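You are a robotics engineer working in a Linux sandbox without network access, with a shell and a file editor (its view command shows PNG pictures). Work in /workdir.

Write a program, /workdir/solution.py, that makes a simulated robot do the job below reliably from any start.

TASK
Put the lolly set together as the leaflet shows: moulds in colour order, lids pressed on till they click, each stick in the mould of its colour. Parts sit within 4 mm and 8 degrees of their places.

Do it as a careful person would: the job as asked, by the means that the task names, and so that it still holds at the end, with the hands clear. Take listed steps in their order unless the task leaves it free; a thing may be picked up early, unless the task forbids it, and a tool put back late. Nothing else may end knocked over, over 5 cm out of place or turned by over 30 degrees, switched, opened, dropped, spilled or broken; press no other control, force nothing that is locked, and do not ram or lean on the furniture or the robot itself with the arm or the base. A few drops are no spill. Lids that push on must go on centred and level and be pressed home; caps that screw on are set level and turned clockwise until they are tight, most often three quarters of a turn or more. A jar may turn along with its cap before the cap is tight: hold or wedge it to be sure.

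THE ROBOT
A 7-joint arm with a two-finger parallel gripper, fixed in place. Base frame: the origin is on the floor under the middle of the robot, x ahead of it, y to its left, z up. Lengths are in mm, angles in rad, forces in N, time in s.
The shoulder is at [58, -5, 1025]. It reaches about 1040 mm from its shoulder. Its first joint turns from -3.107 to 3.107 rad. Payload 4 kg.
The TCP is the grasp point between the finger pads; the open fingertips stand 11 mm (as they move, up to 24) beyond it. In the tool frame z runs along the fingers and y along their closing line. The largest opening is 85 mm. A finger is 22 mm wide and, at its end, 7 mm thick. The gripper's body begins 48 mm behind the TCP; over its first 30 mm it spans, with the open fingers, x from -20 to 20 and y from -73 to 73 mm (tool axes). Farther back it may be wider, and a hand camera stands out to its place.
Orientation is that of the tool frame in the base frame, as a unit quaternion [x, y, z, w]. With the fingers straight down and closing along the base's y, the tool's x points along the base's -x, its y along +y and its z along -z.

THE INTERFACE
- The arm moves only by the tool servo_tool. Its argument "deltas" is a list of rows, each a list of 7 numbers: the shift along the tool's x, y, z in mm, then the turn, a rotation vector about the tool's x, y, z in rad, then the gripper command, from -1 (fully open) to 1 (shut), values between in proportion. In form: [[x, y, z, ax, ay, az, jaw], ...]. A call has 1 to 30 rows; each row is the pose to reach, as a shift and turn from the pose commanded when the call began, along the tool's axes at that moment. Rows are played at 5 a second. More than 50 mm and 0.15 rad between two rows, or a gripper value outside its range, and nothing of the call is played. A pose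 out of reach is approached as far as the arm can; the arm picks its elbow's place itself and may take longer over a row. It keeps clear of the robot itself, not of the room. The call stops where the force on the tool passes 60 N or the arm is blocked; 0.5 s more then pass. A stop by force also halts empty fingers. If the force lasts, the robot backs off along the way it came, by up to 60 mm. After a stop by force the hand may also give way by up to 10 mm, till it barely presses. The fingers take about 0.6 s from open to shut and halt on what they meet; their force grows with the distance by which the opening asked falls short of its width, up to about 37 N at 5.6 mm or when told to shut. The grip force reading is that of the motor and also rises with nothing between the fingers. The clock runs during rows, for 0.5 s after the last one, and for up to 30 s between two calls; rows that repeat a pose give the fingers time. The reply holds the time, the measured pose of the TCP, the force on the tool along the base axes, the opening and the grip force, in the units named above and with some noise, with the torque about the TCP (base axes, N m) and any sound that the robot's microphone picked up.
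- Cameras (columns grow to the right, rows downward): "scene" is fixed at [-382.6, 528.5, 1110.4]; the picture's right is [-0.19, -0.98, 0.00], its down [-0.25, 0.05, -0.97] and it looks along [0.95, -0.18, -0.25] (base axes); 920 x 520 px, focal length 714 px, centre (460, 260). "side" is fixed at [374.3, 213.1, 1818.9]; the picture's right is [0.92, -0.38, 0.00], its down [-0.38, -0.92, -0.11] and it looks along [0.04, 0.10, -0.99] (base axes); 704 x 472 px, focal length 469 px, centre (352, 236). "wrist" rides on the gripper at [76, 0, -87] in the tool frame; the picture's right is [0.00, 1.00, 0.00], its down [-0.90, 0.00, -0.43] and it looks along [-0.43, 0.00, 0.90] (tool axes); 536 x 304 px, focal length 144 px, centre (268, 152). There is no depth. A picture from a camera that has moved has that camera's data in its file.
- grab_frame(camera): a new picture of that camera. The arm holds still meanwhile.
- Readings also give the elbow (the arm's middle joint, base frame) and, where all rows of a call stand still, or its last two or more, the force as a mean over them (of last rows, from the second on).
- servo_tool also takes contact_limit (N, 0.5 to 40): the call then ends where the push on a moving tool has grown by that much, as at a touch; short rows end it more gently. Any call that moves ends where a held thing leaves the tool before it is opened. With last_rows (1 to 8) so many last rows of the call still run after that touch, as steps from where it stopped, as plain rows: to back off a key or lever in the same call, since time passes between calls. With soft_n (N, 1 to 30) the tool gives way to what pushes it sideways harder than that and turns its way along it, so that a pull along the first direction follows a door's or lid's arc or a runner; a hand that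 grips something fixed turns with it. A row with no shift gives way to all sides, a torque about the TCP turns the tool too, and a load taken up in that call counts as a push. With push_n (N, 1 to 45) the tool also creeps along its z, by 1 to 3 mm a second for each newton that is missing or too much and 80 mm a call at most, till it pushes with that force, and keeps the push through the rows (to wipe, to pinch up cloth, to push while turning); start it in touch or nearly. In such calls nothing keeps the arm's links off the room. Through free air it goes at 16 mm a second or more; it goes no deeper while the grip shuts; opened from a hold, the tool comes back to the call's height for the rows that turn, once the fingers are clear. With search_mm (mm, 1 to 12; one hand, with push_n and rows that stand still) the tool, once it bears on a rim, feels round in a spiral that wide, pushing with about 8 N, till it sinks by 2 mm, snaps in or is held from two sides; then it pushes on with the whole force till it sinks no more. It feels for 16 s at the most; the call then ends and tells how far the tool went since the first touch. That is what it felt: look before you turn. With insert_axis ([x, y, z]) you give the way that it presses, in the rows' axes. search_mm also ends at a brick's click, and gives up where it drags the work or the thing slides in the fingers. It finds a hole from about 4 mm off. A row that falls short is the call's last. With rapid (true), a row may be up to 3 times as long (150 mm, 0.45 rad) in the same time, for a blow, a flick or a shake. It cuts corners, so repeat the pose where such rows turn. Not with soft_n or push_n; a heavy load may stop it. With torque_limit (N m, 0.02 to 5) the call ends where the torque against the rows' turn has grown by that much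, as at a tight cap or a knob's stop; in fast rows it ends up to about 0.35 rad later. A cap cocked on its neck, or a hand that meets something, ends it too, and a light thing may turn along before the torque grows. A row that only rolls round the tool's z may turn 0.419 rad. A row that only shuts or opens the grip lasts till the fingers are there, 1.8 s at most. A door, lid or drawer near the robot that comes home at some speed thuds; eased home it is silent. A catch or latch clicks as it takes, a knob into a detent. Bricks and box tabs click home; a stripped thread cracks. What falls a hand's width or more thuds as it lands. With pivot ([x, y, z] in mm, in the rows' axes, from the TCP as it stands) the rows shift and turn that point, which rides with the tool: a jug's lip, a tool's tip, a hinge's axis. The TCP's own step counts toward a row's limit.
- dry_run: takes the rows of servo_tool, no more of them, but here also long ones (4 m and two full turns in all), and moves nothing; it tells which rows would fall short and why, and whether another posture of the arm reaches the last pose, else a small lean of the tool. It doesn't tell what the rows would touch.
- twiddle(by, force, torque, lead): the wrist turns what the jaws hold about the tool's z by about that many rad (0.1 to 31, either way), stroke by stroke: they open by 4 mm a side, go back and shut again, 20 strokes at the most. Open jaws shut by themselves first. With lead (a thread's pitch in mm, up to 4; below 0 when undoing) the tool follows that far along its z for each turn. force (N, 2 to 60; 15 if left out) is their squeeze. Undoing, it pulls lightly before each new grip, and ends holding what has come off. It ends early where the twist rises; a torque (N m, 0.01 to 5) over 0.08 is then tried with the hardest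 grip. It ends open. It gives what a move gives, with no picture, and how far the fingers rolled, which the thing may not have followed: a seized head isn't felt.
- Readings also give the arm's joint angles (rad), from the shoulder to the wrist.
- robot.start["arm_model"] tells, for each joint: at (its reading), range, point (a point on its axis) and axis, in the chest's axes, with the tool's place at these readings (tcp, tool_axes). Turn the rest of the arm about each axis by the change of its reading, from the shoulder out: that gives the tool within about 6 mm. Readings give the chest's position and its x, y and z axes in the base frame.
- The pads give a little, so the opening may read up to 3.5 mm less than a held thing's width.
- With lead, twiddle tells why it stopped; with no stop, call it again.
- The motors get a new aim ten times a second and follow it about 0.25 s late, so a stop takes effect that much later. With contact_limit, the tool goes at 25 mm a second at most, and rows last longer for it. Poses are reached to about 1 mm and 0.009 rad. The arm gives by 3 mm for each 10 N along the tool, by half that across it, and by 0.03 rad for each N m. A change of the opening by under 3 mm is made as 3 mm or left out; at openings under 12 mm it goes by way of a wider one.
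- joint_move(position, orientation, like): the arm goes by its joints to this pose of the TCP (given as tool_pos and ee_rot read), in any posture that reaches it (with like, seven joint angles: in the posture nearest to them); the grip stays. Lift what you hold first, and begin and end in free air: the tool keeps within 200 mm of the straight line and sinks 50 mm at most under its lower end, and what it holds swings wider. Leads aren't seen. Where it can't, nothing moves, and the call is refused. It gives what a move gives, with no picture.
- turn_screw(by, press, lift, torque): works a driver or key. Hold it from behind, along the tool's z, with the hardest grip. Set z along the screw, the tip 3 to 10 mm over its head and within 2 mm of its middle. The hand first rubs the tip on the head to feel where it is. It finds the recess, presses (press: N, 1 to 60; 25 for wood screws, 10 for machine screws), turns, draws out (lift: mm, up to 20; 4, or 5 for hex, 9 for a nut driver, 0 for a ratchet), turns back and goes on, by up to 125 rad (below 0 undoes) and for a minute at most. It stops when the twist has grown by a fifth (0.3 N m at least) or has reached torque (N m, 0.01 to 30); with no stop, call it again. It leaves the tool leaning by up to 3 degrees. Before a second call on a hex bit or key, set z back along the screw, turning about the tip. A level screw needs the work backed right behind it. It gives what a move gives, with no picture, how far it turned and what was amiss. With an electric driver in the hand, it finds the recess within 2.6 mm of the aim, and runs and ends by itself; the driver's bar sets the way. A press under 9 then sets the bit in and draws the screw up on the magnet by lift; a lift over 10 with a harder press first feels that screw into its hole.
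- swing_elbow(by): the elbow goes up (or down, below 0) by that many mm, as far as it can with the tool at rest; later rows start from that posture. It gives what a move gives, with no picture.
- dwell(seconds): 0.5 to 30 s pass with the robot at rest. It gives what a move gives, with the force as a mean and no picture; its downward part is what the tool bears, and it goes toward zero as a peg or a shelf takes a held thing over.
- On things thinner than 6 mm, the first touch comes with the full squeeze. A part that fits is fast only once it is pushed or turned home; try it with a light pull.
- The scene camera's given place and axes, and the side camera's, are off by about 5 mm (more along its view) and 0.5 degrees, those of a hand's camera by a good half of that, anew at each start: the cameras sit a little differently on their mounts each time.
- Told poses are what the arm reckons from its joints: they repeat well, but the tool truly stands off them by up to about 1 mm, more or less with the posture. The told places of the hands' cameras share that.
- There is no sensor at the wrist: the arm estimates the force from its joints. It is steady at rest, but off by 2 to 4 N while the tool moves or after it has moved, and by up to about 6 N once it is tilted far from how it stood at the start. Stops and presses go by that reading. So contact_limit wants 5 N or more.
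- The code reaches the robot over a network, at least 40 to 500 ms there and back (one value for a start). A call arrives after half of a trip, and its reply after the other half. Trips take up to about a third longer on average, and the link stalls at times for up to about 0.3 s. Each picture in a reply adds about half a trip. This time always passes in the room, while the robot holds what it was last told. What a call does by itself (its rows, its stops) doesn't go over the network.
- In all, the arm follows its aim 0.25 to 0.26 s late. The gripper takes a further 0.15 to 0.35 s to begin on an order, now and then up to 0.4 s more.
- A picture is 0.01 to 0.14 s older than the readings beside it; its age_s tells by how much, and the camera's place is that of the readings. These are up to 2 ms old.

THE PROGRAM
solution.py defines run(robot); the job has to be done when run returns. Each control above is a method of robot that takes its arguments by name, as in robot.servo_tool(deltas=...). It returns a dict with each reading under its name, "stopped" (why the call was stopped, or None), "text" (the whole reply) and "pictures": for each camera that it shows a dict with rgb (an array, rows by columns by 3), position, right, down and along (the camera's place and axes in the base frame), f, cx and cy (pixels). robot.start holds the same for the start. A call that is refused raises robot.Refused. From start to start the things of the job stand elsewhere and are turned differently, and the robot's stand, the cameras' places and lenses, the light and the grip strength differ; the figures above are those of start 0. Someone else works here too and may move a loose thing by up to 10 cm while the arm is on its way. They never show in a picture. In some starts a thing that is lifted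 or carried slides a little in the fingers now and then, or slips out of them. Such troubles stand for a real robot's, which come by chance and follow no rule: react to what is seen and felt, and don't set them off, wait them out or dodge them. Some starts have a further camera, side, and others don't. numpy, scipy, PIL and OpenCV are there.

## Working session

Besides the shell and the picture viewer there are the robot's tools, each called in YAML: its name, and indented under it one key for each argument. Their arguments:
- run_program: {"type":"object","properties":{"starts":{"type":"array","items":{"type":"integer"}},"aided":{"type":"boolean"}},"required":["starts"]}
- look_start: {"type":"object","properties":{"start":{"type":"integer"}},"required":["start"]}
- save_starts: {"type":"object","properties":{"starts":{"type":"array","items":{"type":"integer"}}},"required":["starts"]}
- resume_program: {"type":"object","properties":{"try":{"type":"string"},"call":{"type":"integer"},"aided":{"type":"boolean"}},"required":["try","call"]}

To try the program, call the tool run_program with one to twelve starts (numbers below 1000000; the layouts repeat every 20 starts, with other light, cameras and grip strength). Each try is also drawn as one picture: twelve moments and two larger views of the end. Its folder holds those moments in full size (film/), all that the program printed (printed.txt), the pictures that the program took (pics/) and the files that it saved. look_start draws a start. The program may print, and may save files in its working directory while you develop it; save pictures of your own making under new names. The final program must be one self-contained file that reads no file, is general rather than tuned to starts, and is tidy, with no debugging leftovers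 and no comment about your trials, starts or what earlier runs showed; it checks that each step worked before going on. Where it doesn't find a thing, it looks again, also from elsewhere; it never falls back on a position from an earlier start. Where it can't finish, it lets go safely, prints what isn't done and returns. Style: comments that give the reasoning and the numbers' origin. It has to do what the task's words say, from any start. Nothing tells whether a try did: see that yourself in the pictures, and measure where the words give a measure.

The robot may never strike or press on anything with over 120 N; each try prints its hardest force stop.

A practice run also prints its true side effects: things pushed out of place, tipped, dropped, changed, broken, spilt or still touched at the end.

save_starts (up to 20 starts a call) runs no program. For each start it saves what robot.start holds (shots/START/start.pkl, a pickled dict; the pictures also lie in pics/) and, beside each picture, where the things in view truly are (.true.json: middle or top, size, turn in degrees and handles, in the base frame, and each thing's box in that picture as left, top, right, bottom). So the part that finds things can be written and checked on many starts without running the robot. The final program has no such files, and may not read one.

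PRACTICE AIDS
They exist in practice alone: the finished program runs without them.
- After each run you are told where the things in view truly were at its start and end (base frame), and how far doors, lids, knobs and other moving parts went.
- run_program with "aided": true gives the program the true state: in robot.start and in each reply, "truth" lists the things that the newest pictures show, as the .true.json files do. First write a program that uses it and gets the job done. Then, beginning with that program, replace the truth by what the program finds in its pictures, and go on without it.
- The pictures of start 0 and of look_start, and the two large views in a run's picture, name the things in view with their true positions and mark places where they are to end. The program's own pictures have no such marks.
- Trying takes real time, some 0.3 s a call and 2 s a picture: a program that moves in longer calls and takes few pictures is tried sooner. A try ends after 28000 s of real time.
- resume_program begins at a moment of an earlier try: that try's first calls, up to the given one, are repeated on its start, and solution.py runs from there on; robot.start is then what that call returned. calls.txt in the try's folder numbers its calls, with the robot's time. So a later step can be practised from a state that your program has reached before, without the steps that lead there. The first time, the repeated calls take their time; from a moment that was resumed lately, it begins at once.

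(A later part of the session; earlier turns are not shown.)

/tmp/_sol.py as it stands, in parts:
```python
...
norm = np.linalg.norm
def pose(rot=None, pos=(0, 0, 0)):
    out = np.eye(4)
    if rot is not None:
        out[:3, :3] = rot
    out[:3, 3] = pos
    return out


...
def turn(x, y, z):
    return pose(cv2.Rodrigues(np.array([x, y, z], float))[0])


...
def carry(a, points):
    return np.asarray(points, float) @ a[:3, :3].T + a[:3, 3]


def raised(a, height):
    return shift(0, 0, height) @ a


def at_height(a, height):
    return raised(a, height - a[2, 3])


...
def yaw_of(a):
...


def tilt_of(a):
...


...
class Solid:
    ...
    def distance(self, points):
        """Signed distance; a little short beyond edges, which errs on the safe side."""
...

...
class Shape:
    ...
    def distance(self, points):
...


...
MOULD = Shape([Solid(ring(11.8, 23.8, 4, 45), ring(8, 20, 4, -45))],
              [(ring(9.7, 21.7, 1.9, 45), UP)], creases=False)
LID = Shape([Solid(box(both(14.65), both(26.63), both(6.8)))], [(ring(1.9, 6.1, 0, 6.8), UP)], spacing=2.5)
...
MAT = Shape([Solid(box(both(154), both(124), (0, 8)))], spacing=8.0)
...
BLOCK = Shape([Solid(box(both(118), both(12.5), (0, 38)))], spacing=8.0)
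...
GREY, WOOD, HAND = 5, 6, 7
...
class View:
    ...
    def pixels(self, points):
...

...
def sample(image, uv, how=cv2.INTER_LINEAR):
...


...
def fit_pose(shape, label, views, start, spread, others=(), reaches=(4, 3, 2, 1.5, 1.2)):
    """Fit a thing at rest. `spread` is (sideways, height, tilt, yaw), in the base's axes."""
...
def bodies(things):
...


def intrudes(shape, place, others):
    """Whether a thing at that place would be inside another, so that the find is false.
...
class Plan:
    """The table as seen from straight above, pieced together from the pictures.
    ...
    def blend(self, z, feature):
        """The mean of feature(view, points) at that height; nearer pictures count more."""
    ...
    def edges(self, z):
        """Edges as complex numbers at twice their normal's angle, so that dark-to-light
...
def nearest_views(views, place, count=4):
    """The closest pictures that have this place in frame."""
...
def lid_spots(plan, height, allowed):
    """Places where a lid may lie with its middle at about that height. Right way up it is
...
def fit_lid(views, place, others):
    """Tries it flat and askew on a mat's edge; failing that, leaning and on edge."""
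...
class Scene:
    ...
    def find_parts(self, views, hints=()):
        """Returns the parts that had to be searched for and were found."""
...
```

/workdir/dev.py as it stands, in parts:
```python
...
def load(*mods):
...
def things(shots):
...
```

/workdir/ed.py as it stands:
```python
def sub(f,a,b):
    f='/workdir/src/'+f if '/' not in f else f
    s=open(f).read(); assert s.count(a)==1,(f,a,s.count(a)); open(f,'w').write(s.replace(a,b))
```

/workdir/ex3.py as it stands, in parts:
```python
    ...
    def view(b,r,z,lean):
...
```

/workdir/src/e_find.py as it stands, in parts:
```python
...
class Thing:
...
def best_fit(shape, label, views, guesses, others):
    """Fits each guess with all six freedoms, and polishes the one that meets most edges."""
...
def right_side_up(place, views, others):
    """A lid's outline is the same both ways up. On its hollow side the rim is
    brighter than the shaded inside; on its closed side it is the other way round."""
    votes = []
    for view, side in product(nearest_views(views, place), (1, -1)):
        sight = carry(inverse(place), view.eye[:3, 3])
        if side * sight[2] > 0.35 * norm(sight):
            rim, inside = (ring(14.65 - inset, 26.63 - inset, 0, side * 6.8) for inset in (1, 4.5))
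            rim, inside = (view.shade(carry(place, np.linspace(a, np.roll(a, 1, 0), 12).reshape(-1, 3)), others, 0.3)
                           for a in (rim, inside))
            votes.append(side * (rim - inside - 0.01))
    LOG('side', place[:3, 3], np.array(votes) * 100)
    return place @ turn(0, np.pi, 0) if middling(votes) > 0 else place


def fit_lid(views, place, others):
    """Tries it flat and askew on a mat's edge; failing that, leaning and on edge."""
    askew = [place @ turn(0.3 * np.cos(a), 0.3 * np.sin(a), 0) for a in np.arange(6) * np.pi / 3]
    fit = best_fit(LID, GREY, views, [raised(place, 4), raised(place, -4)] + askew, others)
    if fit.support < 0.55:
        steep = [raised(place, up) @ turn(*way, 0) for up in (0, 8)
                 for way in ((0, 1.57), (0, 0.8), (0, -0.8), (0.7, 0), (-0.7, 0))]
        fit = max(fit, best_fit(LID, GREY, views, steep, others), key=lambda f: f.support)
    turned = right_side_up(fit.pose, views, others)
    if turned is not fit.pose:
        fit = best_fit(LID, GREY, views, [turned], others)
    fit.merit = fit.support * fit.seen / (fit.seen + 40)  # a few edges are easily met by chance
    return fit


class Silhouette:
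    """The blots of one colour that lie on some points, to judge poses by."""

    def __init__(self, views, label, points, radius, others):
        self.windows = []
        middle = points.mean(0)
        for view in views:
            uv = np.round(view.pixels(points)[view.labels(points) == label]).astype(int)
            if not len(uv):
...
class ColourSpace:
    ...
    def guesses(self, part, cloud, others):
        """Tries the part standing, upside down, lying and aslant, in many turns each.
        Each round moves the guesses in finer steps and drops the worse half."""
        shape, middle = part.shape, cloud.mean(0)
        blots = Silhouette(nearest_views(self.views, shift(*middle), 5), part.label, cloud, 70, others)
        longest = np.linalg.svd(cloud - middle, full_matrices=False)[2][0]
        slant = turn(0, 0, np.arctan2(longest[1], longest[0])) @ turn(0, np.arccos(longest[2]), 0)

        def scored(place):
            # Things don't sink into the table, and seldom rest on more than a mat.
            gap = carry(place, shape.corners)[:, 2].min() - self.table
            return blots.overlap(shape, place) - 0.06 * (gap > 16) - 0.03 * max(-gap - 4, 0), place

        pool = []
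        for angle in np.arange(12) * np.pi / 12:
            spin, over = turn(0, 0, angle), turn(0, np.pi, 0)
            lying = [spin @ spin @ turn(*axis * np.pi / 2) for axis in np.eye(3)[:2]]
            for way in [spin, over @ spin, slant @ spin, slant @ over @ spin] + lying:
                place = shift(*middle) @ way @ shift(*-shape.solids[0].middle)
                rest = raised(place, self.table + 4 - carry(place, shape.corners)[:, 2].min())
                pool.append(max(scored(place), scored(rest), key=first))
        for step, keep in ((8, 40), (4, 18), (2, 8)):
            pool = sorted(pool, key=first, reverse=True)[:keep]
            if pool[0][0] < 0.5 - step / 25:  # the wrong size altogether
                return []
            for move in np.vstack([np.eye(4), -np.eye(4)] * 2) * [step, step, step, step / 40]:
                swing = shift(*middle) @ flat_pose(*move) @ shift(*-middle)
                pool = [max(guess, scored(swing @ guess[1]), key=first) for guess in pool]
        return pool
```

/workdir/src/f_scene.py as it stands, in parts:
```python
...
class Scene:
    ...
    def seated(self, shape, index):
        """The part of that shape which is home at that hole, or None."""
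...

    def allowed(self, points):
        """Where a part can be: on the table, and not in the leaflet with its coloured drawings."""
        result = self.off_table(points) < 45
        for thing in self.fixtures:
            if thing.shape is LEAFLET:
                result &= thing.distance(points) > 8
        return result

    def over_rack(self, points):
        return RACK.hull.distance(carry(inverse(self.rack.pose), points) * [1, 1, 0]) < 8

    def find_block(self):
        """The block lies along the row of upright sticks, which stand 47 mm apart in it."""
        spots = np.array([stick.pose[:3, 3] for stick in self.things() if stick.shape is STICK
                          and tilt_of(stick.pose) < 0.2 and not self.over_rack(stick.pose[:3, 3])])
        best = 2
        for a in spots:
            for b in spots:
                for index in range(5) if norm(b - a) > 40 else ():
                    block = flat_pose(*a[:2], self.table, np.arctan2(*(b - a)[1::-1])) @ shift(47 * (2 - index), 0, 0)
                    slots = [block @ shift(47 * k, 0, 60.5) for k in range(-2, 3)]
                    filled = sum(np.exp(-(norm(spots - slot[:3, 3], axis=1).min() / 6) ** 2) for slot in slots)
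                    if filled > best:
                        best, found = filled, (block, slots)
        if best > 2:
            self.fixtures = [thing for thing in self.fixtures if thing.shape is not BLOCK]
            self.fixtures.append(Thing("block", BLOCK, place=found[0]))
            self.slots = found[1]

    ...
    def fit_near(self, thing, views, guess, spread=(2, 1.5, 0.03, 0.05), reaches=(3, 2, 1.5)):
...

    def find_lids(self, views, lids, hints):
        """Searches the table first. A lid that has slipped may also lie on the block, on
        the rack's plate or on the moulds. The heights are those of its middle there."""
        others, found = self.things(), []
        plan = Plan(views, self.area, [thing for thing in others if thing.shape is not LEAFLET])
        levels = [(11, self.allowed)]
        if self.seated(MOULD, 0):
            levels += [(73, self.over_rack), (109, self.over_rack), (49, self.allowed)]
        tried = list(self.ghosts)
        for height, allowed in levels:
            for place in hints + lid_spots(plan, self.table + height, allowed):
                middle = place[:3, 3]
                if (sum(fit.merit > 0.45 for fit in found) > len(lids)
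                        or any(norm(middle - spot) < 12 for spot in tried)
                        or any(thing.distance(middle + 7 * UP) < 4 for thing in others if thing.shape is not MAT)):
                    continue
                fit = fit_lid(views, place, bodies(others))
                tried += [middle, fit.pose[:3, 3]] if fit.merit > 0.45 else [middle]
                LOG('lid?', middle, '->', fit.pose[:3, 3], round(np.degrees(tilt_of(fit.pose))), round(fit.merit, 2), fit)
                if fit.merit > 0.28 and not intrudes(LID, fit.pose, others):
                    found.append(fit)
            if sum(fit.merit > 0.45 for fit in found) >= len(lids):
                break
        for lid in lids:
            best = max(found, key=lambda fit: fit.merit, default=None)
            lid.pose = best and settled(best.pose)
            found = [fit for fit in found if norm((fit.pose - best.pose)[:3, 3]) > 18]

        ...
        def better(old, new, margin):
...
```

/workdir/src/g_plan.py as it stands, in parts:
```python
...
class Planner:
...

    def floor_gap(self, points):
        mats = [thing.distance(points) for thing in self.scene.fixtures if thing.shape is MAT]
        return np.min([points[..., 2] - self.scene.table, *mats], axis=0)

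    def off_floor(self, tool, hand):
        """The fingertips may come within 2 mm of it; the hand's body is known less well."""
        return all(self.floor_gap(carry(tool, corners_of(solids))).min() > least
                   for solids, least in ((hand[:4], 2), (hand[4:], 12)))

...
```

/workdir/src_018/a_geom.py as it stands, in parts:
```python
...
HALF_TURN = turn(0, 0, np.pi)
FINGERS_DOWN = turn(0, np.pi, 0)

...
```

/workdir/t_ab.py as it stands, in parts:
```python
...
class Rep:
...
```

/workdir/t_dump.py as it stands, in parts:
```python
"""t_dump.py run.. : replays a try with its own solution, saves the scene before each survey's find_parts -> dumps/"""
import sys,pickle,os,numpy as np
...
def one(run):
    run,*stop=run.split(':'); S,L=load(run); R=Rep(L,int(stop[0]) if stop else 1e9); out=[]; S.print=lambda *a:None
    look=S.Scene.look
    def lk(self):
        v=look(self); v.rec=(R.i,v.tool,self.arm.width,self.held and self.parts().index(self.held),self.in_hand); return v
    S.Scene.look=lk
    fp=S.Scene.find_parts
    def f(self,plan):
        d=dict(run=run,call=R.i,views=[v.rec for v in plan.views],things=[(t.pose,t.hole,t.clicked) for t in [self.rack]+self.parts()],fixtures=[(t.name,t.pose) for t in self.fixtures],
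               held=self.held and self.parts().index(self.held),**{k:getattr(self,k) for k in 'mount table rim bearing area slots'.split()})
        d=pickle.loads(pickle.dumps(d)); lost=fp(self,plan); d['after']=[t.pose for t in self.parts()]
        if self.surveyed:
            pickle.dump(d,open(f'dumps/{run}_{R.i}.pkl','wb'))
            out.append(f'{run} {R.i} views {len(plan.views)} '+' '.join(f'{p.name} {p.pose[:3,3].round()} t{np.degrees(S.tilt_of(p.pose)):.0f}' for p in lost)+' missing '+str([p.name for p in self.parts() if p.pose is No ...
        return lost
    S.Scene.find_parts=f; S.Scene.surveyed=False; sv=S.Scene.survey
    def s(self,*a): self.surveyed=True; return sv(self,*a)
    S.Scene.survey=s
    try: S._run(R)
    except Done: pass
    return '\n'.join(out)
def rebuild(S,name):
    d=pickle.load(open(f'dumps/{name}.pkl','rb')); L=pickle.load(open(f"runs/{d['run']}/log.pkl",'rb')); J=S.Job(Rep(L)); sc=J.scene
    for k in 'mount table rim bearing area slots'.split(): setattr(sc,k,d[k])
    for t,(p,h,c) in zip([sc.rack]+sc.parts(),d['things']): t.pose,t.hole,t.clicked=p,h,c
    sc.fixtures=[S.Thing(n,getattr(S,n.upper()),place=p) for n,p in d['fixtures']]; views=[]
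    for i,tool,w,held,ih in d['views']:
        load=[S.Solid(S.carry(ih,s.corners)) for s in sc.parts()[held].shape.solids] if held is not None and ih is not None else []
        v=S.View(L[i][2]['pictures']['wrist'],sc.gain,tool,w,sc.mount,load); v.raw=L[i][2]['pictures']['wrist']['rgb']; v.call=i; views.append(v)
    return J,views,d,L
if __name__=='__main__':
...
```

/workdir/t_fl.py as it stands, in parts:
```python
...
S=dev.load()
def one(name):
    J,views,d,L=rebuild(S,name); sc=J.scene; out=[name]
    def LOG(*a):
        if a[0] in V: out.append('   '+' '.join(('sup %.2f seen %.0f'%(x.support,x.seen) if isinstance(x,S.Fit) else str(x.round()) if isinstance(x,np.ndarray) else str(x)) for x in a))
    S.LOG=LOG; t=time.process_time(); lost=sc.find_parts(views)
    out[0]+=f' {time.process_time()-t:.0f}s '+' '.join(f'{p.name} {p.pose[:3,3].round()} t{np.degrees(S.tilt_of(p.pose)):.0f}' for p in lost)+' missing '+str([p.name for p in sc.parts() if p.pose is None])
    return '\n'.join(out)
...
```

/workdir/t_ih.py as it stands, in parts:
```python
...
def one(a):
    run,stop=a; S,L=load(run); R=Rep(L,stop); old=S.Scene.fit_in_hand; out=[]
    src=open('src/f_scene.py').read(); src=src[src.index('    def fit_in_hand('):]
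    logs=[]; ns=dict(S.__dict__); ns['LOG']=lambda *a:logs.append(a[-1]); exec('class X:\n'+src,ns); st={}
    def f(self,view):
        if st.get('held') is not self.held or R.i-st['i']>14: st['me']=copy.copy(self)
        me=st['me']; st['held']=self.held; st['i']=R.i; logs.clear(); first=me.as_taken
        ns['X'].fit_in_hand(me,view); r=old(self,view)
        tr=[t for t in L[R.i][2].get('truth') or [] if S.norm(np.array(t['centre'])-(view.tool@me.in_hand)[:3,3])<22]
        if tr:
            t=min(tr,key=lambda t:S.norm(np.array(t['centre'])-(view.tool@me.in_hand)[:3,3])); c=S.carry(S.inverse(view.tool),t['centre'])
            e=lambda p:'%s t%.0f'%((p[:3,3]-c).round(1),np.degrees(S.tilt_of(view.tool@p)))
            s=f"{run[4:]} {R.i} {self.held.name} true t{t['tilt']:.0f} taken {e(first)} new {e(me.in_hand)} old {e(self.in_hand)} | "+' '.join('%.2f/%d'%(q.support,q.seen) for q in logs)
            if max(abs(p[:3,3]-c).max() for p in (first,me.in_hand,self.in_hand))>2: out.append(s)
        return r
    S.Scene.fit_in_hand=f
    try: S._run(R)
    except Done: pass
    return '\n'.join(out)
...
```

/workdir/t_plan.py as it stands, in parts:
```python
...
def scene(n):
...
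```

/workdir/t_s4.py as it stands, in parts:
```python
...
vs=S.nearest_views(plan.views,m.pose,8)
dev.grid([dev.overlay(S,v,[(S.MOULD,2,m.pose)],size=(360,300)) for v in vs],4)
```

```bash
cd /workdir && cat > t_ud.py <<'E'
import dev,numpy as np,sys,glob,time,cv2
from t_dump import rebuild
S=dev.load(); ims=[]
for name,P in (('018_start30_265',(606,179)),('018_start30_387',(606,179)),('018_start30_477',(606,179)),('018_start30_572',(626,159))):
    J,views,d,L=rebuild(S,name); sc=J.scene; others=sc.things(); plan=S.Plan(views,sc.area,[t for t in others if t.shape is not S.LEAFLET])
    c=S.lid_spots(plan,sc.table+11,sc.allowed)
    print(name,' '.join(f"{'*' if S.norm(p[:2,3]-P)<12 else '.'}" for p in c))
    for p in c:
        if S.norm(p[:2,3]-P)<12:
            f=S.fit_lid(views,p,S.bodies(others)); print('  ',p[:3,3],np.degrees(S.yaw_of(p)).round(),f.pose[:3,3],round(f.support,2),round(f.seen),min(o.distance(p[:3,3]+7*S.UP) for o in others if o.shape is not S.MAT).round(),S.intrudes(S.LID,f.pose,others))
    print('  block',[ (t.pose[:3,3],np.degrees(S.yaw_of(t.pose)).round()) for t in sc.fixtures if t.shape is S.BLOCK])
    white=plan.blend(sc.table+18, lambda view, points: S.sample(view.whiteness, view.pixels(points)))
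    ims.append(np.hstack([np.clip((white-4)*150,0,255),np.clip(abs(plan.edges(sc.table+21))*300,0,255)]).astype(np.uint8))
cv2.imwrite('v/a.jpg',np.vstack(ims[1:3]))
E
python t_ud.py
```

```text
018_start30_265 . . . . . . . . . . . . * . . . * . . . . . . .
   [607.08 178.84 747.07] 40.0 [608.52 178.64 753.18] 0.72 126 19.0 True
   [607.08 176.34 751.07] 45.0 [608.52 178.64 753.18] 0.73 126 21.0 True
  block [(array([677.16, 152.89, 740.07]), np.float64(-45.0))]
018_start30_387 . . . . . . . . * * . . . . . . * . . . . . . .
   [607.08 178.84 747.07] 40.0 [608.55 178.43 752.87] 0.75 127 19.0 True
   [607.08 178.84 755.07] 40.0 [606.62 177.83 757.11] 0.75 147 19.0 False
   [607.08 176.34 751.07] 45.0 [606.63 177.82 757.12] 0.75 147 21.0 False
  block [(array([677.48, 153.38, 740.07]), np.float64(135.0))]
018_start30_477 . . . . . . . . . . . . * . . . . . . . . . . .
   [607.08 178.84 747.07] 40.0 [609.29 177.52 746.88] 0.64 114 19.0 True
  block [(array([677.23, 153.66, 740.07]), np.float64(135.0))]
018_start30_572 . . . . . . . * . . . . * . . . . * . . . . . .
   [624.58 156.34 755.07] 46.0 [624.57 155.73 750.52] 0.55 159 23.0 True
   [627.08 158.84 747.07] 40.0 [625.17 157.53 747.2 ] 0.63 119 19.0 True
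   [624.58 156.34 751.07] 45.0 [624.09 156.31 750.35] 0.57 159 23.0 True
  block [(array([610.61, 220.02, 740.07]), np.float64(135.0))]
```

```bash
cd /workdir && python - <<'E'
from ed import sub
import re
s=open('src/g_plan.py').read()
a=s.index('    def floor_gap(self, points):'); b=s.index('    def off_floor(')
s=s[:a]+s[b:]
s=s.replace('self.floor_gap(','self.scene.floor_gap(')
open('src/g_plan.py','w').write(s)
sub('f_scene.py','''    def allowed(self, points):''','''    def floor_gap(self, points):
        """How far above the table or a mat."""
        mats = [thing.distance(points) for thing in self.fixtures if thing.shape is MAT]
        return np.min([points[..., 2] - self.table, *mats], axis=0)

    def allowed(self, points):''')
sub('f_scene.py','''    def over_rack(self, points):''','''    def over_block(self, points):
        return np.min([norm(points[..., :2] - slot[:2, 3], axis=-1) for slot in self.slots], axis=0) < 45

    def over_rack(self, points):''')
sub('f_scene.py','''        if self.seated(MOULD, 0):
            levels += [(73, self.over_rack), (109, self.over_rack), (49, self.allowed)]
''','''        if self.slipped:
            levels += [(73, self.over_rack), (109, self.over_rack)] + [(49, self.over_block)] * bool(self.slots)
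''')
sub('f_scene.py','''                fit = fit_lid(views, place, bodies(others))
''','''                fit = self.fit_lid(views, place, others)
''')
sub('f_scene.py','''                if fit.merit > 0.28 and not intrudes(LID, fit.pose, others):
                    found.append(fit)
''','''                if fit.merit > 0.3:
                    found.append(fit)
''')
s=open('src/e_find.py').read()
a=s.index('def fit_lid('); b=s.index('class Silhouette')
s=s[:a]+s[b:]
open('src/e_find.py','w').write(s)
sub('f_scene.py','''    def find_lids(self, views, lids, hints):''','''    def fit_lid(self, views, place, others):
        """Tries it flat and askew on a mat's edge; failing that, leaning and on edge."""
        screens = bodies(others)
        askew = [place @ turn(0.3 * np.cos(a), 0.3 * np.sin(a), 0) for a in np.arange(6) * np.pi / 3]
        fit = best_fit(LID, GREY, views, [raised(place, 4), raised(place, -4)] + askew, screens)
        if fit.support < 0.55:
            steep = [raised(place, up) @ turn(*way, 0) for up in (0, 8)
                     for way in ((0, 1.57), (0, 0.8), (0, -0.8), (0.7, 0), (-0.7, 0))]
            fit = max(fit, best_fit(LID, GREY, views, steep, screens), key=lambda f: f.support)
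        # The slot at the bottom of an upturned lid draws the fit down into the floor.
        place = fit.pose
        for _ in range(15):
            place = raised(place, self.floor_gap(carry(place, LID.skin)).min() < -1)
        fit = self.fit_near(Thing("lid", LID), views, right_side_up(place, views, screens), (3, 0.7, 0.03, 0.06))
        # It has to rest on something, and a few edges are easily met by chance.
        skin = carry(fit.pose, LID.skin)
        borne = min(self.floor_gap(skin).min(), *(thing.distance(skin).min() for thing in others)) < 5
        fit.merit = fit.support * fit.seen / (fit.seen + 40) if borne and not intrudes(LID, fit.pose, others) else 0
        return fit

    def find_lids(self, views, lids, hints):''')
sub('f_scene.py','''        best = 2
        for a in spots:''','''        former = [thing.pose for thing in self.fixtures if thing.shape is BLOCK]
        best = 2
        for a in spots:''')
sub('f_scene.py','''                    if filled > best:
''','''                    # With sticks missing at an end the row is ambiguous: the block has then not moved far.
                    filled -= sum(norm((block - place)[:2, 3]) for place in former) / 500
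                    if filled > best:
''')
sub('t_dump.py' if 0 else './t_dump.py','''    return J,views,d,L''','''    sc.slipped=sc.lids[0]
    return J,views,d,L''')
E
python t_fl.py 018_start30_265 -v 2>&1| cut -c1-150 | grep -v side | head -30; python t_fl.py 018_start30_2 018_start30_3 018_start30_4 018_start30_57 018_start30_58 2>&1 | tail -14
```

```text
018_start30_265 6s lid [607. 178. 760.] t164 missing []
   lid? [607. 179. 747.] -> [607. 178. 760.] 164 0.52 sup 0.66 seen 147
   lid? [190. 276. 747.] -> [193. 276. 757.] 41 0.31 sup 0.51 seen 61
   lid? [235. 176. 751.] -> [238. 183. 766.] 123 0.15 sup 0.21 seen 87
   lid? [365. 246. 751.] -> [366. 249. 759.] 47 0 sup 0.40 seen 25
   lid? [217. 194. 751.] -> [227. 183. 760.] 125 0.13 sup 0.19 seen 86
018_start30_255 39s lid [607. 177. 762.] t165 missing []
018_start30_265 5s lid [607. 178. 760.] t164 missing []
018_start30_291 8s lid [606. 178. 756.] t177 missing []
018_start30_301 5s lid [606. 177. 756.] t178 missing []
018_start30_377 8s lid [606. 178. 756.] t175 missing []
018_start30_387 5s lid [606. 177. 756.] t178 missing []
018_start30_408 7s lid [606. 178. 756.] t178 missing []
018_start30_417 7s lid [606. 178. 757.] t177 missing []
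018_start30_442 5s lid [607. 177. 755.] t176 missing []
018_start30_452 4s lid [606. 177. 756.] t178 missing []
018_start30_477 26s lid [402. 261. 839.] t175 missing []
018_start30_487 9s lid [607. 177. 756.] t179 missing []
018_start30_572 29s lid [625. 156. 758.] t13 missing []
018_start30_582 5s lid [625. 158. 755.] t178 missing []
```

```bash
cd /workdir && python - <<'E'
from ed import sub
s=open('src/f_scene.py').read()
a=s.index('    def fit_lid(self'); b=s.index('        # It has to rest on something')
s=s[:a]+'''    def fit_lid(self, views, place, others):
        """Tries it flat and askew on a mat's edge; failing that, leaning and on edge. It is
        taken to lie flat on the floor, either way up, unless another pose fits clearly better."""
        screens, near = bodies(others), nearest_views(views, place)
        askew = [place @ turn(0.3 * np.cos(a), 0.3 * np.sin(a), 0) for a in np.arange(6) * np.pi / 3]
        fits = [best_fit(LID, GREY, views, [raised(place, 4), raised(place, -4)] + askew, screens)]
        if fits[0].support < 0.55:
            steep = [raised(place, up) @ turn(*way, 0) for up in (0, 8)
                     for way in ((0, 1.57), (0, 0.8), (0, -0.8), (0.7, 0), (-0.7, 0))]
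            fits.append(best_fit(LID, GREY, views, steep, screens))
        flat = []
        if place[2, 3] < self.table + 22:
            height = self.table + 6.8 + 8 * (self.floor_gap(np.r_[place[:2, 3], self.table + 4]) < 0)
            flat = [fit_pose(LID, GREY, near, at_height(place, height) @ way, (5, 0.7, 0.01, 0.15), screens)
                    for way in (np.eye(4), turn(0, np.pi, 0))]
        best = max(fits + flat, key=lambda fit: fit.support + 0.1 * (fit in flat))
        fit = fit_pose(LID, GREY, near, right_side_up(best.pose, views, screens), (2, 0.7, 0.01, 0.05), screens, (2, 1.5))
'''+s[b:]
open('src/f_scene.py','w').write(s)
E
python t_fl.py 018_start30_477 -v 2>&1| cut -c1-150 | grep -v side | awk 'NR==1 || $(NF-4)>0.25 || /607|606|608/' | head -30; python t_fl.py 018_start30_2 018_start30_3 018_start30_41 018_start30_57 018_start30_58 2>&1 | tail -14
```

```text
018_start30_477 8s lid [607. 177. 756.] t180 missing []
   lid? [607. 179. 747.] -> [607. 177. 756.] 180 0.47 sup 0.57 seen 170
018_start30_255 6s lid [606. 177. 756.] t179 missing []
018_start30_265 6s lid [606. 178. 756.] t180 missing []
018_start30_291 29s lid [606. 178. 755.] t180 missing []
018_start30_301 5s lid [606. 177. 756.] t180 missing []
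018_start30_377 6s lid [606. 178. 756.] t180 missing []
018_start30_387 4s lid [606. 177. 756.] t180 missing []
018_start30_417 5s lid [606. 177. 756.] t180 missing []
018_start30_572 5s lid [626. 157. 756.] t0 missing []
018_start30_582 5s lid [626. 158. 755.] t180 missing []
```

```bash
cd /workdir && cat replay.py; ls runs | tr '\n' ' '
```

```text
import pickle,numpy as np
class Replay:
    """Plays back a log: frames are handed out in order, whatever moves are asked."""
    class Refused(Exception): pass
    def __init__(s,f):
        s.log=pickle.load(open(f,'rb')); s.start=s.log[0][2]; s.i=1
    def _next(s,n):
        while s.log[s.i][0]!=n:
            if n=='servo_tool' and s.log[s.i][0]=='grab_frame':   # no more moves before the next frame: repeat the last
                j=s.i-1
                while 'tool_pos' not in s.log[j][2]: j-=1
                return s.log[j][2]
            s.i+=1
        s.i+=1; return s.log[s.i-1][2]
    def __getattr__(s,n): return lambda **k: s._next(n)
    def truth(s):
        th={}
        for n,k,r in s.log:
            for t in r.get('truth') or []: th[(t['name'],tuple(np.round(t['centre'],0)))]=t
        return list(th.values())
002_start1 003_start0 004_start0 005_start0 005_start1 006_start13 006_start17 006_start19 006_start3 006_start4 006_start6 007_start0 008_start0 009_start0 010_start10 010_start12 010_start16 010_start2 010_start5 010_start7 010_start8 010_start9 011_start0 011_start1 011_start11 011_start13 011_start14 011_start15 011_start17 011_start18 011_start19 011_start3 011_start4 011_start6 012_start14 012_start17 012_start6 013_start2 013_start3 014_start10 014_start17 014_start19 014_start4 015_start0 015_start10 015_start19 015_start4 016_start0 017_start13 017_start14 017_start19 017_start4 018_start20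 018_start21 018_start26 018_start27 018_start28 018_start30 018_start36 018_start37 
```

```bash
cd /workdir && python - <<'E'
s=open('t_dump.py').read()
s=s.replace("    def f(self,plan):\n","    def f(self,plan,*a):\n        vs=getattr(plan,'views',plan); first=stop==['f'] and any(t.name=='block' for t in self.fixtures)\n        if first:\n            for l in self.lids: l.pose=None\n")
s=s.replace("R=Rep(L,int(stop[0]) if stop else 1e9)","R=Rep(L,int(stop[0]) if stop and stop!=['f'] else 1e9)")
s=s.replace("for v in plan.views]","for v in vs]").replace("{len(plan.views)}","{len(vs)}")
s=s.replace("d=pickle.loads(pickle.dumps(d)); lost=fp(self,plan);","d=pickle.loads(pickle.dumps(d))\n        if first: pickle.dump(d,open(f'dumps/first_{run}.pkl','wb')); raise Done\n        lost=fp(self,plan,*a);")
s=s.replace("    sc.slipped=sc.lids[0]\n","    sc.slipped=None if 'first' in name else sc.lids[0]\n")
open('t_dump.py','w').write(s)
s=open('t_fl.py').read()
s=s.replace("""' '.join(f'{p.name} {p.pose[:3,3].round()} t{np.degrees(S.tilt_of(p.pose)):.0f}' for p in lost)""","""' '.join(err(p,T) for p in lost)""")
s=s.replace("def one(name):","""def err(p,T):
    c=[t for t in T if all(w in t['name'] for w in p.name.split())]
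    if not c: return f'{p.name} NOTRUTH {p.pose[:3,3].round()}'
    t=min(c,key=lambda t:S.norm(p.pose[:3,3]-t['centre'])); e=S.norm(p.pose[:3,3]-t['centre']); tl=np.degrees(S.tilt_of(p.pose))
    return f"{p.name} e{e:.0f} t{tl:.0f}/{t['tilt']:.0f}"+(f" BAD{p.pose[:3,3].round()}{t['centre']}" if e>4 or abs(tl-t['tilt'])>12 else '')
def one(name):""")
s=s.replace("    S.LOG=LOG;","    T=[t for v in views for t in L[v.call][2].get('truth') or []]\n    S.LOG=LOG;")
open('t_fl.py','w').write(s)
E
python t_dump.py 013_start2:f 013_start3:f 017_start4:f 017_start13:f 017_start14:f 017_start19:f 018_start{20,21,26,27,28,30,36,37}:f 2>&1 | tail -5; python t_fl.py first -v > /tmp/o.txt 2>&1; grep ^first /tmp/o.txt | cut -c1-170; grep side /tmp/o.txt | awk -F'] \\[' '{print $2}' | head -90 | tr '\n' ' ' | tr -s ' '
```

```text
    for o in Pool(2).imap(one,sys.argv[1:]): print(o,flush=True)
             ~~~~~~~~~~~~^^^^^^^^^^^^^^^^^^
    raise value
AttributeError: 'Thing' object has no attribute 'clicked'
Still running in the background as job /tmp/bash_jobs.1000/29a8960a9f8b (pid 7011).
```

```bash
cd /workdir && kill -- -$(cat /tmp/bash_jobs.1000/29a8960a9f8b/pid); sleep 1; cat /tmp/o.txt | head; ls dumps | grep first; sed -i 's/t.hole,t.clicked) for/t.hole,getattr(t,"clicked",0)) for/' t_dump.py; timeout 500 python t_dump.py 017_start4:f 017_start13:f 017_start14:f 017_start19:f 018_start{20,21,26,27,28,30,36,37}:f 2>&1 | tail -5;  ls dumps | grep -c first
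```

```text
12
```

```bash
cd /workdir && timeout 550 python t_fl.py first -v > /tmp/o.txt 2>&1; grep ^first /tmp/o.txt | cut -c1-170; grep -B1 'lid?' /tmp/o.txt | paste - - | awk '$(NF-4)>0.4' | sed 's/.*side \[[^]]*\] \(\[[^]]*\]\).*/\1/' | tr '\n' ' ' | tr -s ' '
```

```text
first_017_start13 4s lid e0 t0/0 lid e0 t0/0 lid e1 t0/0 lid e1 t15/15 lid e4 t0/19 BAD[823. 175. 747.][822.0, 175.0, 751.0] missing []
first_017_start14 4s lid e1 t0/0 lid e0 t20/21 lid e1 t16/17 lid e1 t0/0 lid e0 t0/0 missing []
first_017_start19 4s lid e2 t0/0 lid e3 t0/0 lid e2 t17/16 lid e2 t0/0 lid e3 t0/0 missing []
first_017_start4 4s lid e1 t0/0 lid e0 t0/0 lid e1 t19/19 lid e1 t0/0 lid e2 t0/0 missing []
first_018_start20 5s lid e1 t0/0 lid e1 t0/0 lid e2 t0/0 lid e2 t0/0 lid e1 t0/0 missing []
first_018_start21 5s lid e2 t23/23 lid e1 t13/14 lid e2 t0/0 lid e2 t0/0 lid e2 t0/0 missing []
first_018_start26 5s lid e1 t25/23 lid e1 t0/0 lid e0 t0/0 lid e1 t0/0 lid e1 t0/0 missing []
first_018_start27 5s lid e1 t0/0 lid e1 t0/0 lid e1 t0/0 lid e1 t0/0 lid e1 t0/0 missing []
first_018_start28 4s lid e1 t0/0 lid e1 t0/0 lid e2 t0/0 lid e1 t0/0 lid e1 t0/0 missing []
first_018_start30 4s lid e2 t0/0 lid e2 t0/0 lid e2 t0/0 lid e2 t0/0 lid e1 t0/0 missing []
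first_018_start36 5s lid e1 t17/17 lid e1 t17/18 lid e0 t0/0 lid e0 t23/20 lid e0 t0/0 missing []
first_018_start37 4s lid e1 t14/15 lid e1 t14/15 lid e1 t0/0 lid e1 t13/14 lid e1 t0/0 missing []
[-10. -7. -12.] [ 9. 13. 20. nan] [ -7. -3. -11. -12.] [ -8. -11. -8. -17.] [-10. -7. -7. -7.] [-12. -15. -17. -16.] [-11. -12. -18. -13.] [-13. -15.] [-14. -9. -13. -14.] [10. 15. 11. 15.] [-2. 1. 8. 34.] lid? [282. 204. 751.] -> [278. 210. 747.] 0 0.1 sup 0.12 seen 172	-- [ -1. -13. -13. -10.] [-13. -18. -13. -15.] [ -3. -13. -9. -17.] [-13. -7. -11. -9.] [-10. -13. -9. -7.] [-10. -7. -14. -14.] [-11. -9. -13. -11.] [-13. -15. -14. -14.] [-13. -9. -13. -10.] [ 2. 24. 19.] [nan nan nan nan] [-16. -1. 5.] lid? [285. 130. 751.] -> [284. 126. 746.] 180 0.06 sup 0.09 seen 63	-- [-11. -10. -6. -12.] [-10. -8. -6. -17.] [10. 6. 15. 16.] [ -8. -13. -9. -10.] [ -7. -12. -2. -4.] [-12. -10. -6. -11.] [-14. -7. -14. -14.] [ -8. -8. -17. -16.] [ -7. -13. -18. -11.] [ 2. -2. -14. -12.] [nan] [nan nan 13. nan] [ 1. 5. -10. 16.] lid? [792. -17. 752.] -> [787. -14. 756.] 0 0.31 sup 0.38 seen 165	-- [ -5. -12. -13. -16.] [-13. -6. -12. -12.] [ -9. -13. -12. -10.] [-11. -9. -11. -8.] [-11. -11. -9. -9.] [-10. -12. -15. -12.] [-12. -9. -12. -14.] [-11. -11. -10. -11.] [-10. -9. -14. -13.] [nan nan nan nan] [nan nan nan nan] [-12. -8. -10. -9.] [nan nan nan nan] [nan nan -2. nan] [nan nan nan nan] lid? [370. 369. 751.] -> [369. 372. 747.] 0 0 sup 0.65 seen 5	-- [-14. -13. -10. -11.] [-13. -13. -15. -11.] [-13. -11. -12. -10.] [-12. -13. -12. -14.] [-12. -12. -10. -14.] [-14. -14. -14. -7.] [-10. -14. -15. -18.] [-13. -9. -14. -14.] [-12. -15. -9. -10.] [-10. -12. -14. -13.] [nan nan nan nan] [nan nan 3. nan] lid? [550. 321. 751.] -> [551. 324. 747.] 0 0 sup 0.74 seen 23	-- [-12. -14. -12. -10.] [-10.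 -10. -9. -17.] [-12. -5. -12. -14.] [-12. -11. -12. -11.] [-11. -12. -9. -9.] [ -9. -14. -13. -14.] [-13. -7. -10. -6.] [-12. -15. -14. -13.] [ -6. -11. -12. -13.] [nan nan 10. nan] [-12. -14. -15. -14.] [nan nan nan nan] [ 7. nan nan nan] 
```

```bash
cd /workdir && python - <<'E'
from ed import sub
sub('f_scene.py','''                    for way in (np.eye(4), turn(0, np.pi, 0))]
        best''','''                    for way in (np.eye(4), turn(0, np.pi, 0))]
            flat = [fit for fit in flat if self.floor_gap(carry(fit.pose, LID.skin)).min() > -2.5]
        best''')
E
timeout 250 python t_fl.py first_017_start13 018_start30_255 018_start30_477 2>&1 | cut -c1-170; timeout 300 python t_plan.py 0 1 2 3 4 5 6 7
```

```text
first_017_start13 5s lid e0 t0/0 lid e0 t0/0 lid e1 t0/0 lid e1 t15/15 lid e4 t0/19 BAD[823. 175. 747.][822.0, 175.0, 751.0] missing []
018_start30_255 4s lid e2 t179/180 missing []
018_start30_477 5s lid e2 t180/180 missing []
0:......... [S2x4>4 to 1 t0 s5.2 g8] Ly16>16(s3.7 g5 a180)..... left 0 worst 0s
1:........ Lx9>9(s3.7 g8 a204) Lx4>4(s3.5 g8 a176)..... left 0 worst 1s
2:......... Lx9>9(s3.7 g8 a204)..... left 0 worst 0s
3:............... left 0 worst 0s
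4:......... [S1x33>33 to 0 t0 s4.6 g8] [S3x16>16 to 2 t0 s4.9 g8] [S4x9>9 to 1 t0 s4.4 g8] Ly24>24(s3.7 g8 a188)..... left 0 worst 0s
5:........ Lx3>9(s3.9 g8 a232) Lx9>9(s3.5 g7 a232)..... left 0 worst 1s
6:.. [M2y10>2 to None t88 s5.1 g8] [M2y43>45 to None t0 s4.6 g6]............. left 0 worst 5s
7:.. [M2y29>58 to None t0 s3.2 g5]............. left 0 worst 1s
```

```bash
cd /workdir && cat > t_ud.py <<'E'
import dev,numpy as np,sys,glob,time,cv2
from t_dump import rebuild
S=dev.load()
J,views,d,L=rebuild(S,'first_017_start13'); sc=J.scene; others=sc.things()
for nm in ('best_fit','fit_pose'):
    def w(f,nm=nm):
        def g(*a,**k):
            r=f(*a,**k)
            if S.norm(r.pose[:2,3]-(822,175))<9 and (nm=='best_fit' or a[4][1]==0.7): print(nm,r.pose[:3,3],round(np.degrees(S.tilt_of(r.pose))),round(r.support,2),round(r.seen),sc.floor_gap(S.carry(r.pose,S.LID.skin)).min().round(1))
            return r
        return g
    setattr(S,nm,w(getattr(S,nm)))
sc.find_parts(views)
E
python t_ud.py; python crp.py 017_start13 0 45 822 175 751 4 60
```

```text
best_fit [822.04 174.7  751.98] 19 0.81 125 0.9
fit_pose [823.48 174.76 747.24] 0 0.68 106 -0.5
fit_pose [823.37 174.77 747.29] 180 0.71 95 -0.5
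fit_pose [823.41 174.85 747.46] 0 0.68 106 -0.6
```

View /workdir/v/a.jpg

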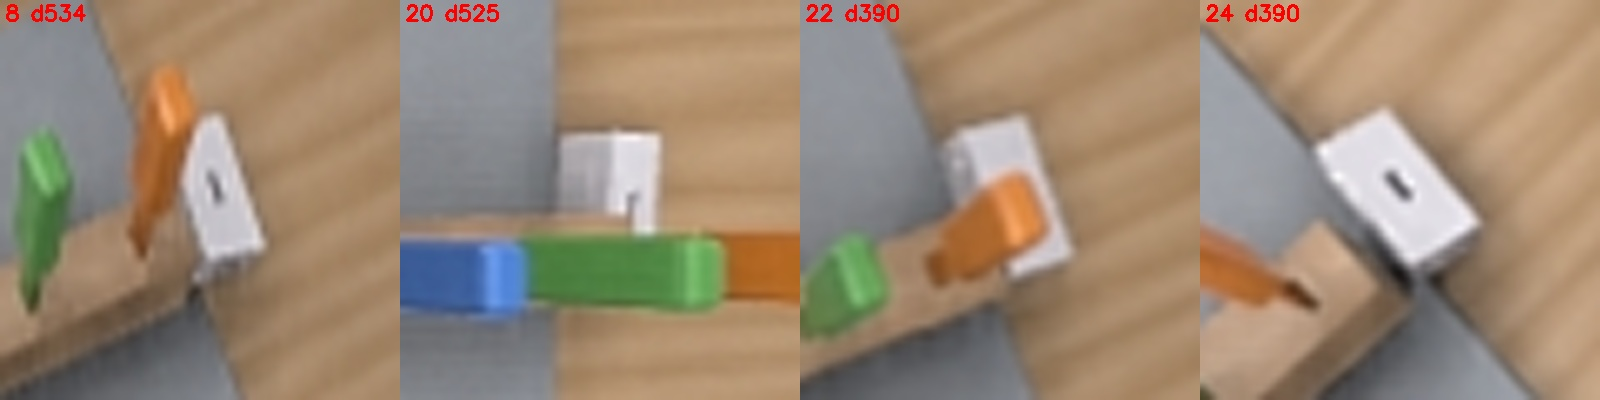

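```bash
cd /workdir && python - <<'E'
from ed import sub
s=open('src/f_scene.py').read()
a=s.index('    def fit_lid(self'); b=s.index('        # It has to rest on something')
s=s[:a]+'''    def fit_lid(self, views, place, others):
        """Tries it flat and askew on a mat's edge; failing that, leaning and on edge."""
        screens, near = bodies(others), nearest_views(views, place)
        askew = [place @ turn(0.3 * np.cos(a), 0.3 * np.sin(a), 0) for a in np.arange(6) * np.pi / 3]
        fit = best_fit(LID, GREY, views, [raised(place, 4), raised(place, -4)] + askew, screens)
        if fit.support < 0.55:
            steep = [raised(place, up) @ turn(*way, 0) for up in (0, 8)
                     for way in ((0, 1.57), (0, 0.8), (0, -0.8), (0.7, 0), (-0.7, 0))]
            fit = max(fit, best_fit(LID, GREY, views, steep, screens), key=lambda f: f.support)
        turned = right_side_up(fit.pose, views, screens)
        if turned is not fit.pose:
            fit = fit_pose(LID, GREY, near, turned, (2, 1, 0.03, 0.05), screens, (2, 1.5))
        if place[2, 3] < self.table + 22 and (fit.support < 0.65 or tilt_of(fit.pose) > 0.6):
            # The thin rim of an upturned lid shows its tilt badly; most likely it lies flat.
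            height = self.table + 6.8 + 8 * (self.floor_gap(np.r_[place[:2, 3], self.table + 4]) < 0)
            flat = fit_pose(LID, GREY, near, at_height(place, height) @ UPTURN, (5, 0.7, 0.01, 0.15), screens)
            if flat.support > fit.support - 0.1 and right_side_up(flat.pose, views, screens) is flat.pose:
                fit = flat
'''+s[b:]
open('src/f_scene.py','w').write(s)
sub('a_geom.py','FINGERS_DOWN = turn(0, np.pi, 0)','UPTURN = turn(0, np.pi, 0)')
s=open('src/a_geom.py').read().replace('FINGERS_DOWN','UPTURN'); open('src/a_geom.py','w').write(s)
sub('e_find.py','return place @ turn(0, np.pi, 0) if middling','return place @ UPTURN if middling')
sub('e_find.py','''            spin, over = turn(0, 0, angle), turn(0, np.pi, 0)
''','''            spin = turn(0, 0, angle)
''')
sub('e_find.py','[spin, over @ spin, slant @ spin, slant @ over @ spin]','[spin, UPTURN @ spin, slant @ spin, slant @ UPTURN @ spin]')
E
grep -n FINGERS_DOWN src/*.py; timeout 550 python t_fl.py first_017_start13 018_start30_{2,3,4,58} 2>&1 | cut -c1-170
```

```text
first_017_start13 6s lid e0 t0/0 lid e0 t0/0 lid e1 t0/0 lid e1 t15/15 lid e1 t19/19 missing []
018_start30_255 6s lid e2 t180/180 missing []
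018_start30_265 6s lid e2 t180/180 missing []
018_start30_291 8s lid e1 t180/180 missing []
018_start30_301 5s lid e2 t180/180 missing []
018_start30_377 8s lid e1 t180/180 missing []
018_start30_387 5s lid e2 t180/180 missing []
018_start30_408 7s lid e2 t180/180 missing []
018_start30_417 6s lid e2 t180/180 missing []
018_start30_442 7s lid e2 t180/180 missing []
018_start30_452 5s lid e2 t180/180 missing []
018_start30_477 7s lid e2 t180/180 missing []
018_start30_487 8s lid e2 t180/180 missing []
018_start30_582 5s lid e1 t180/180 missing []
```

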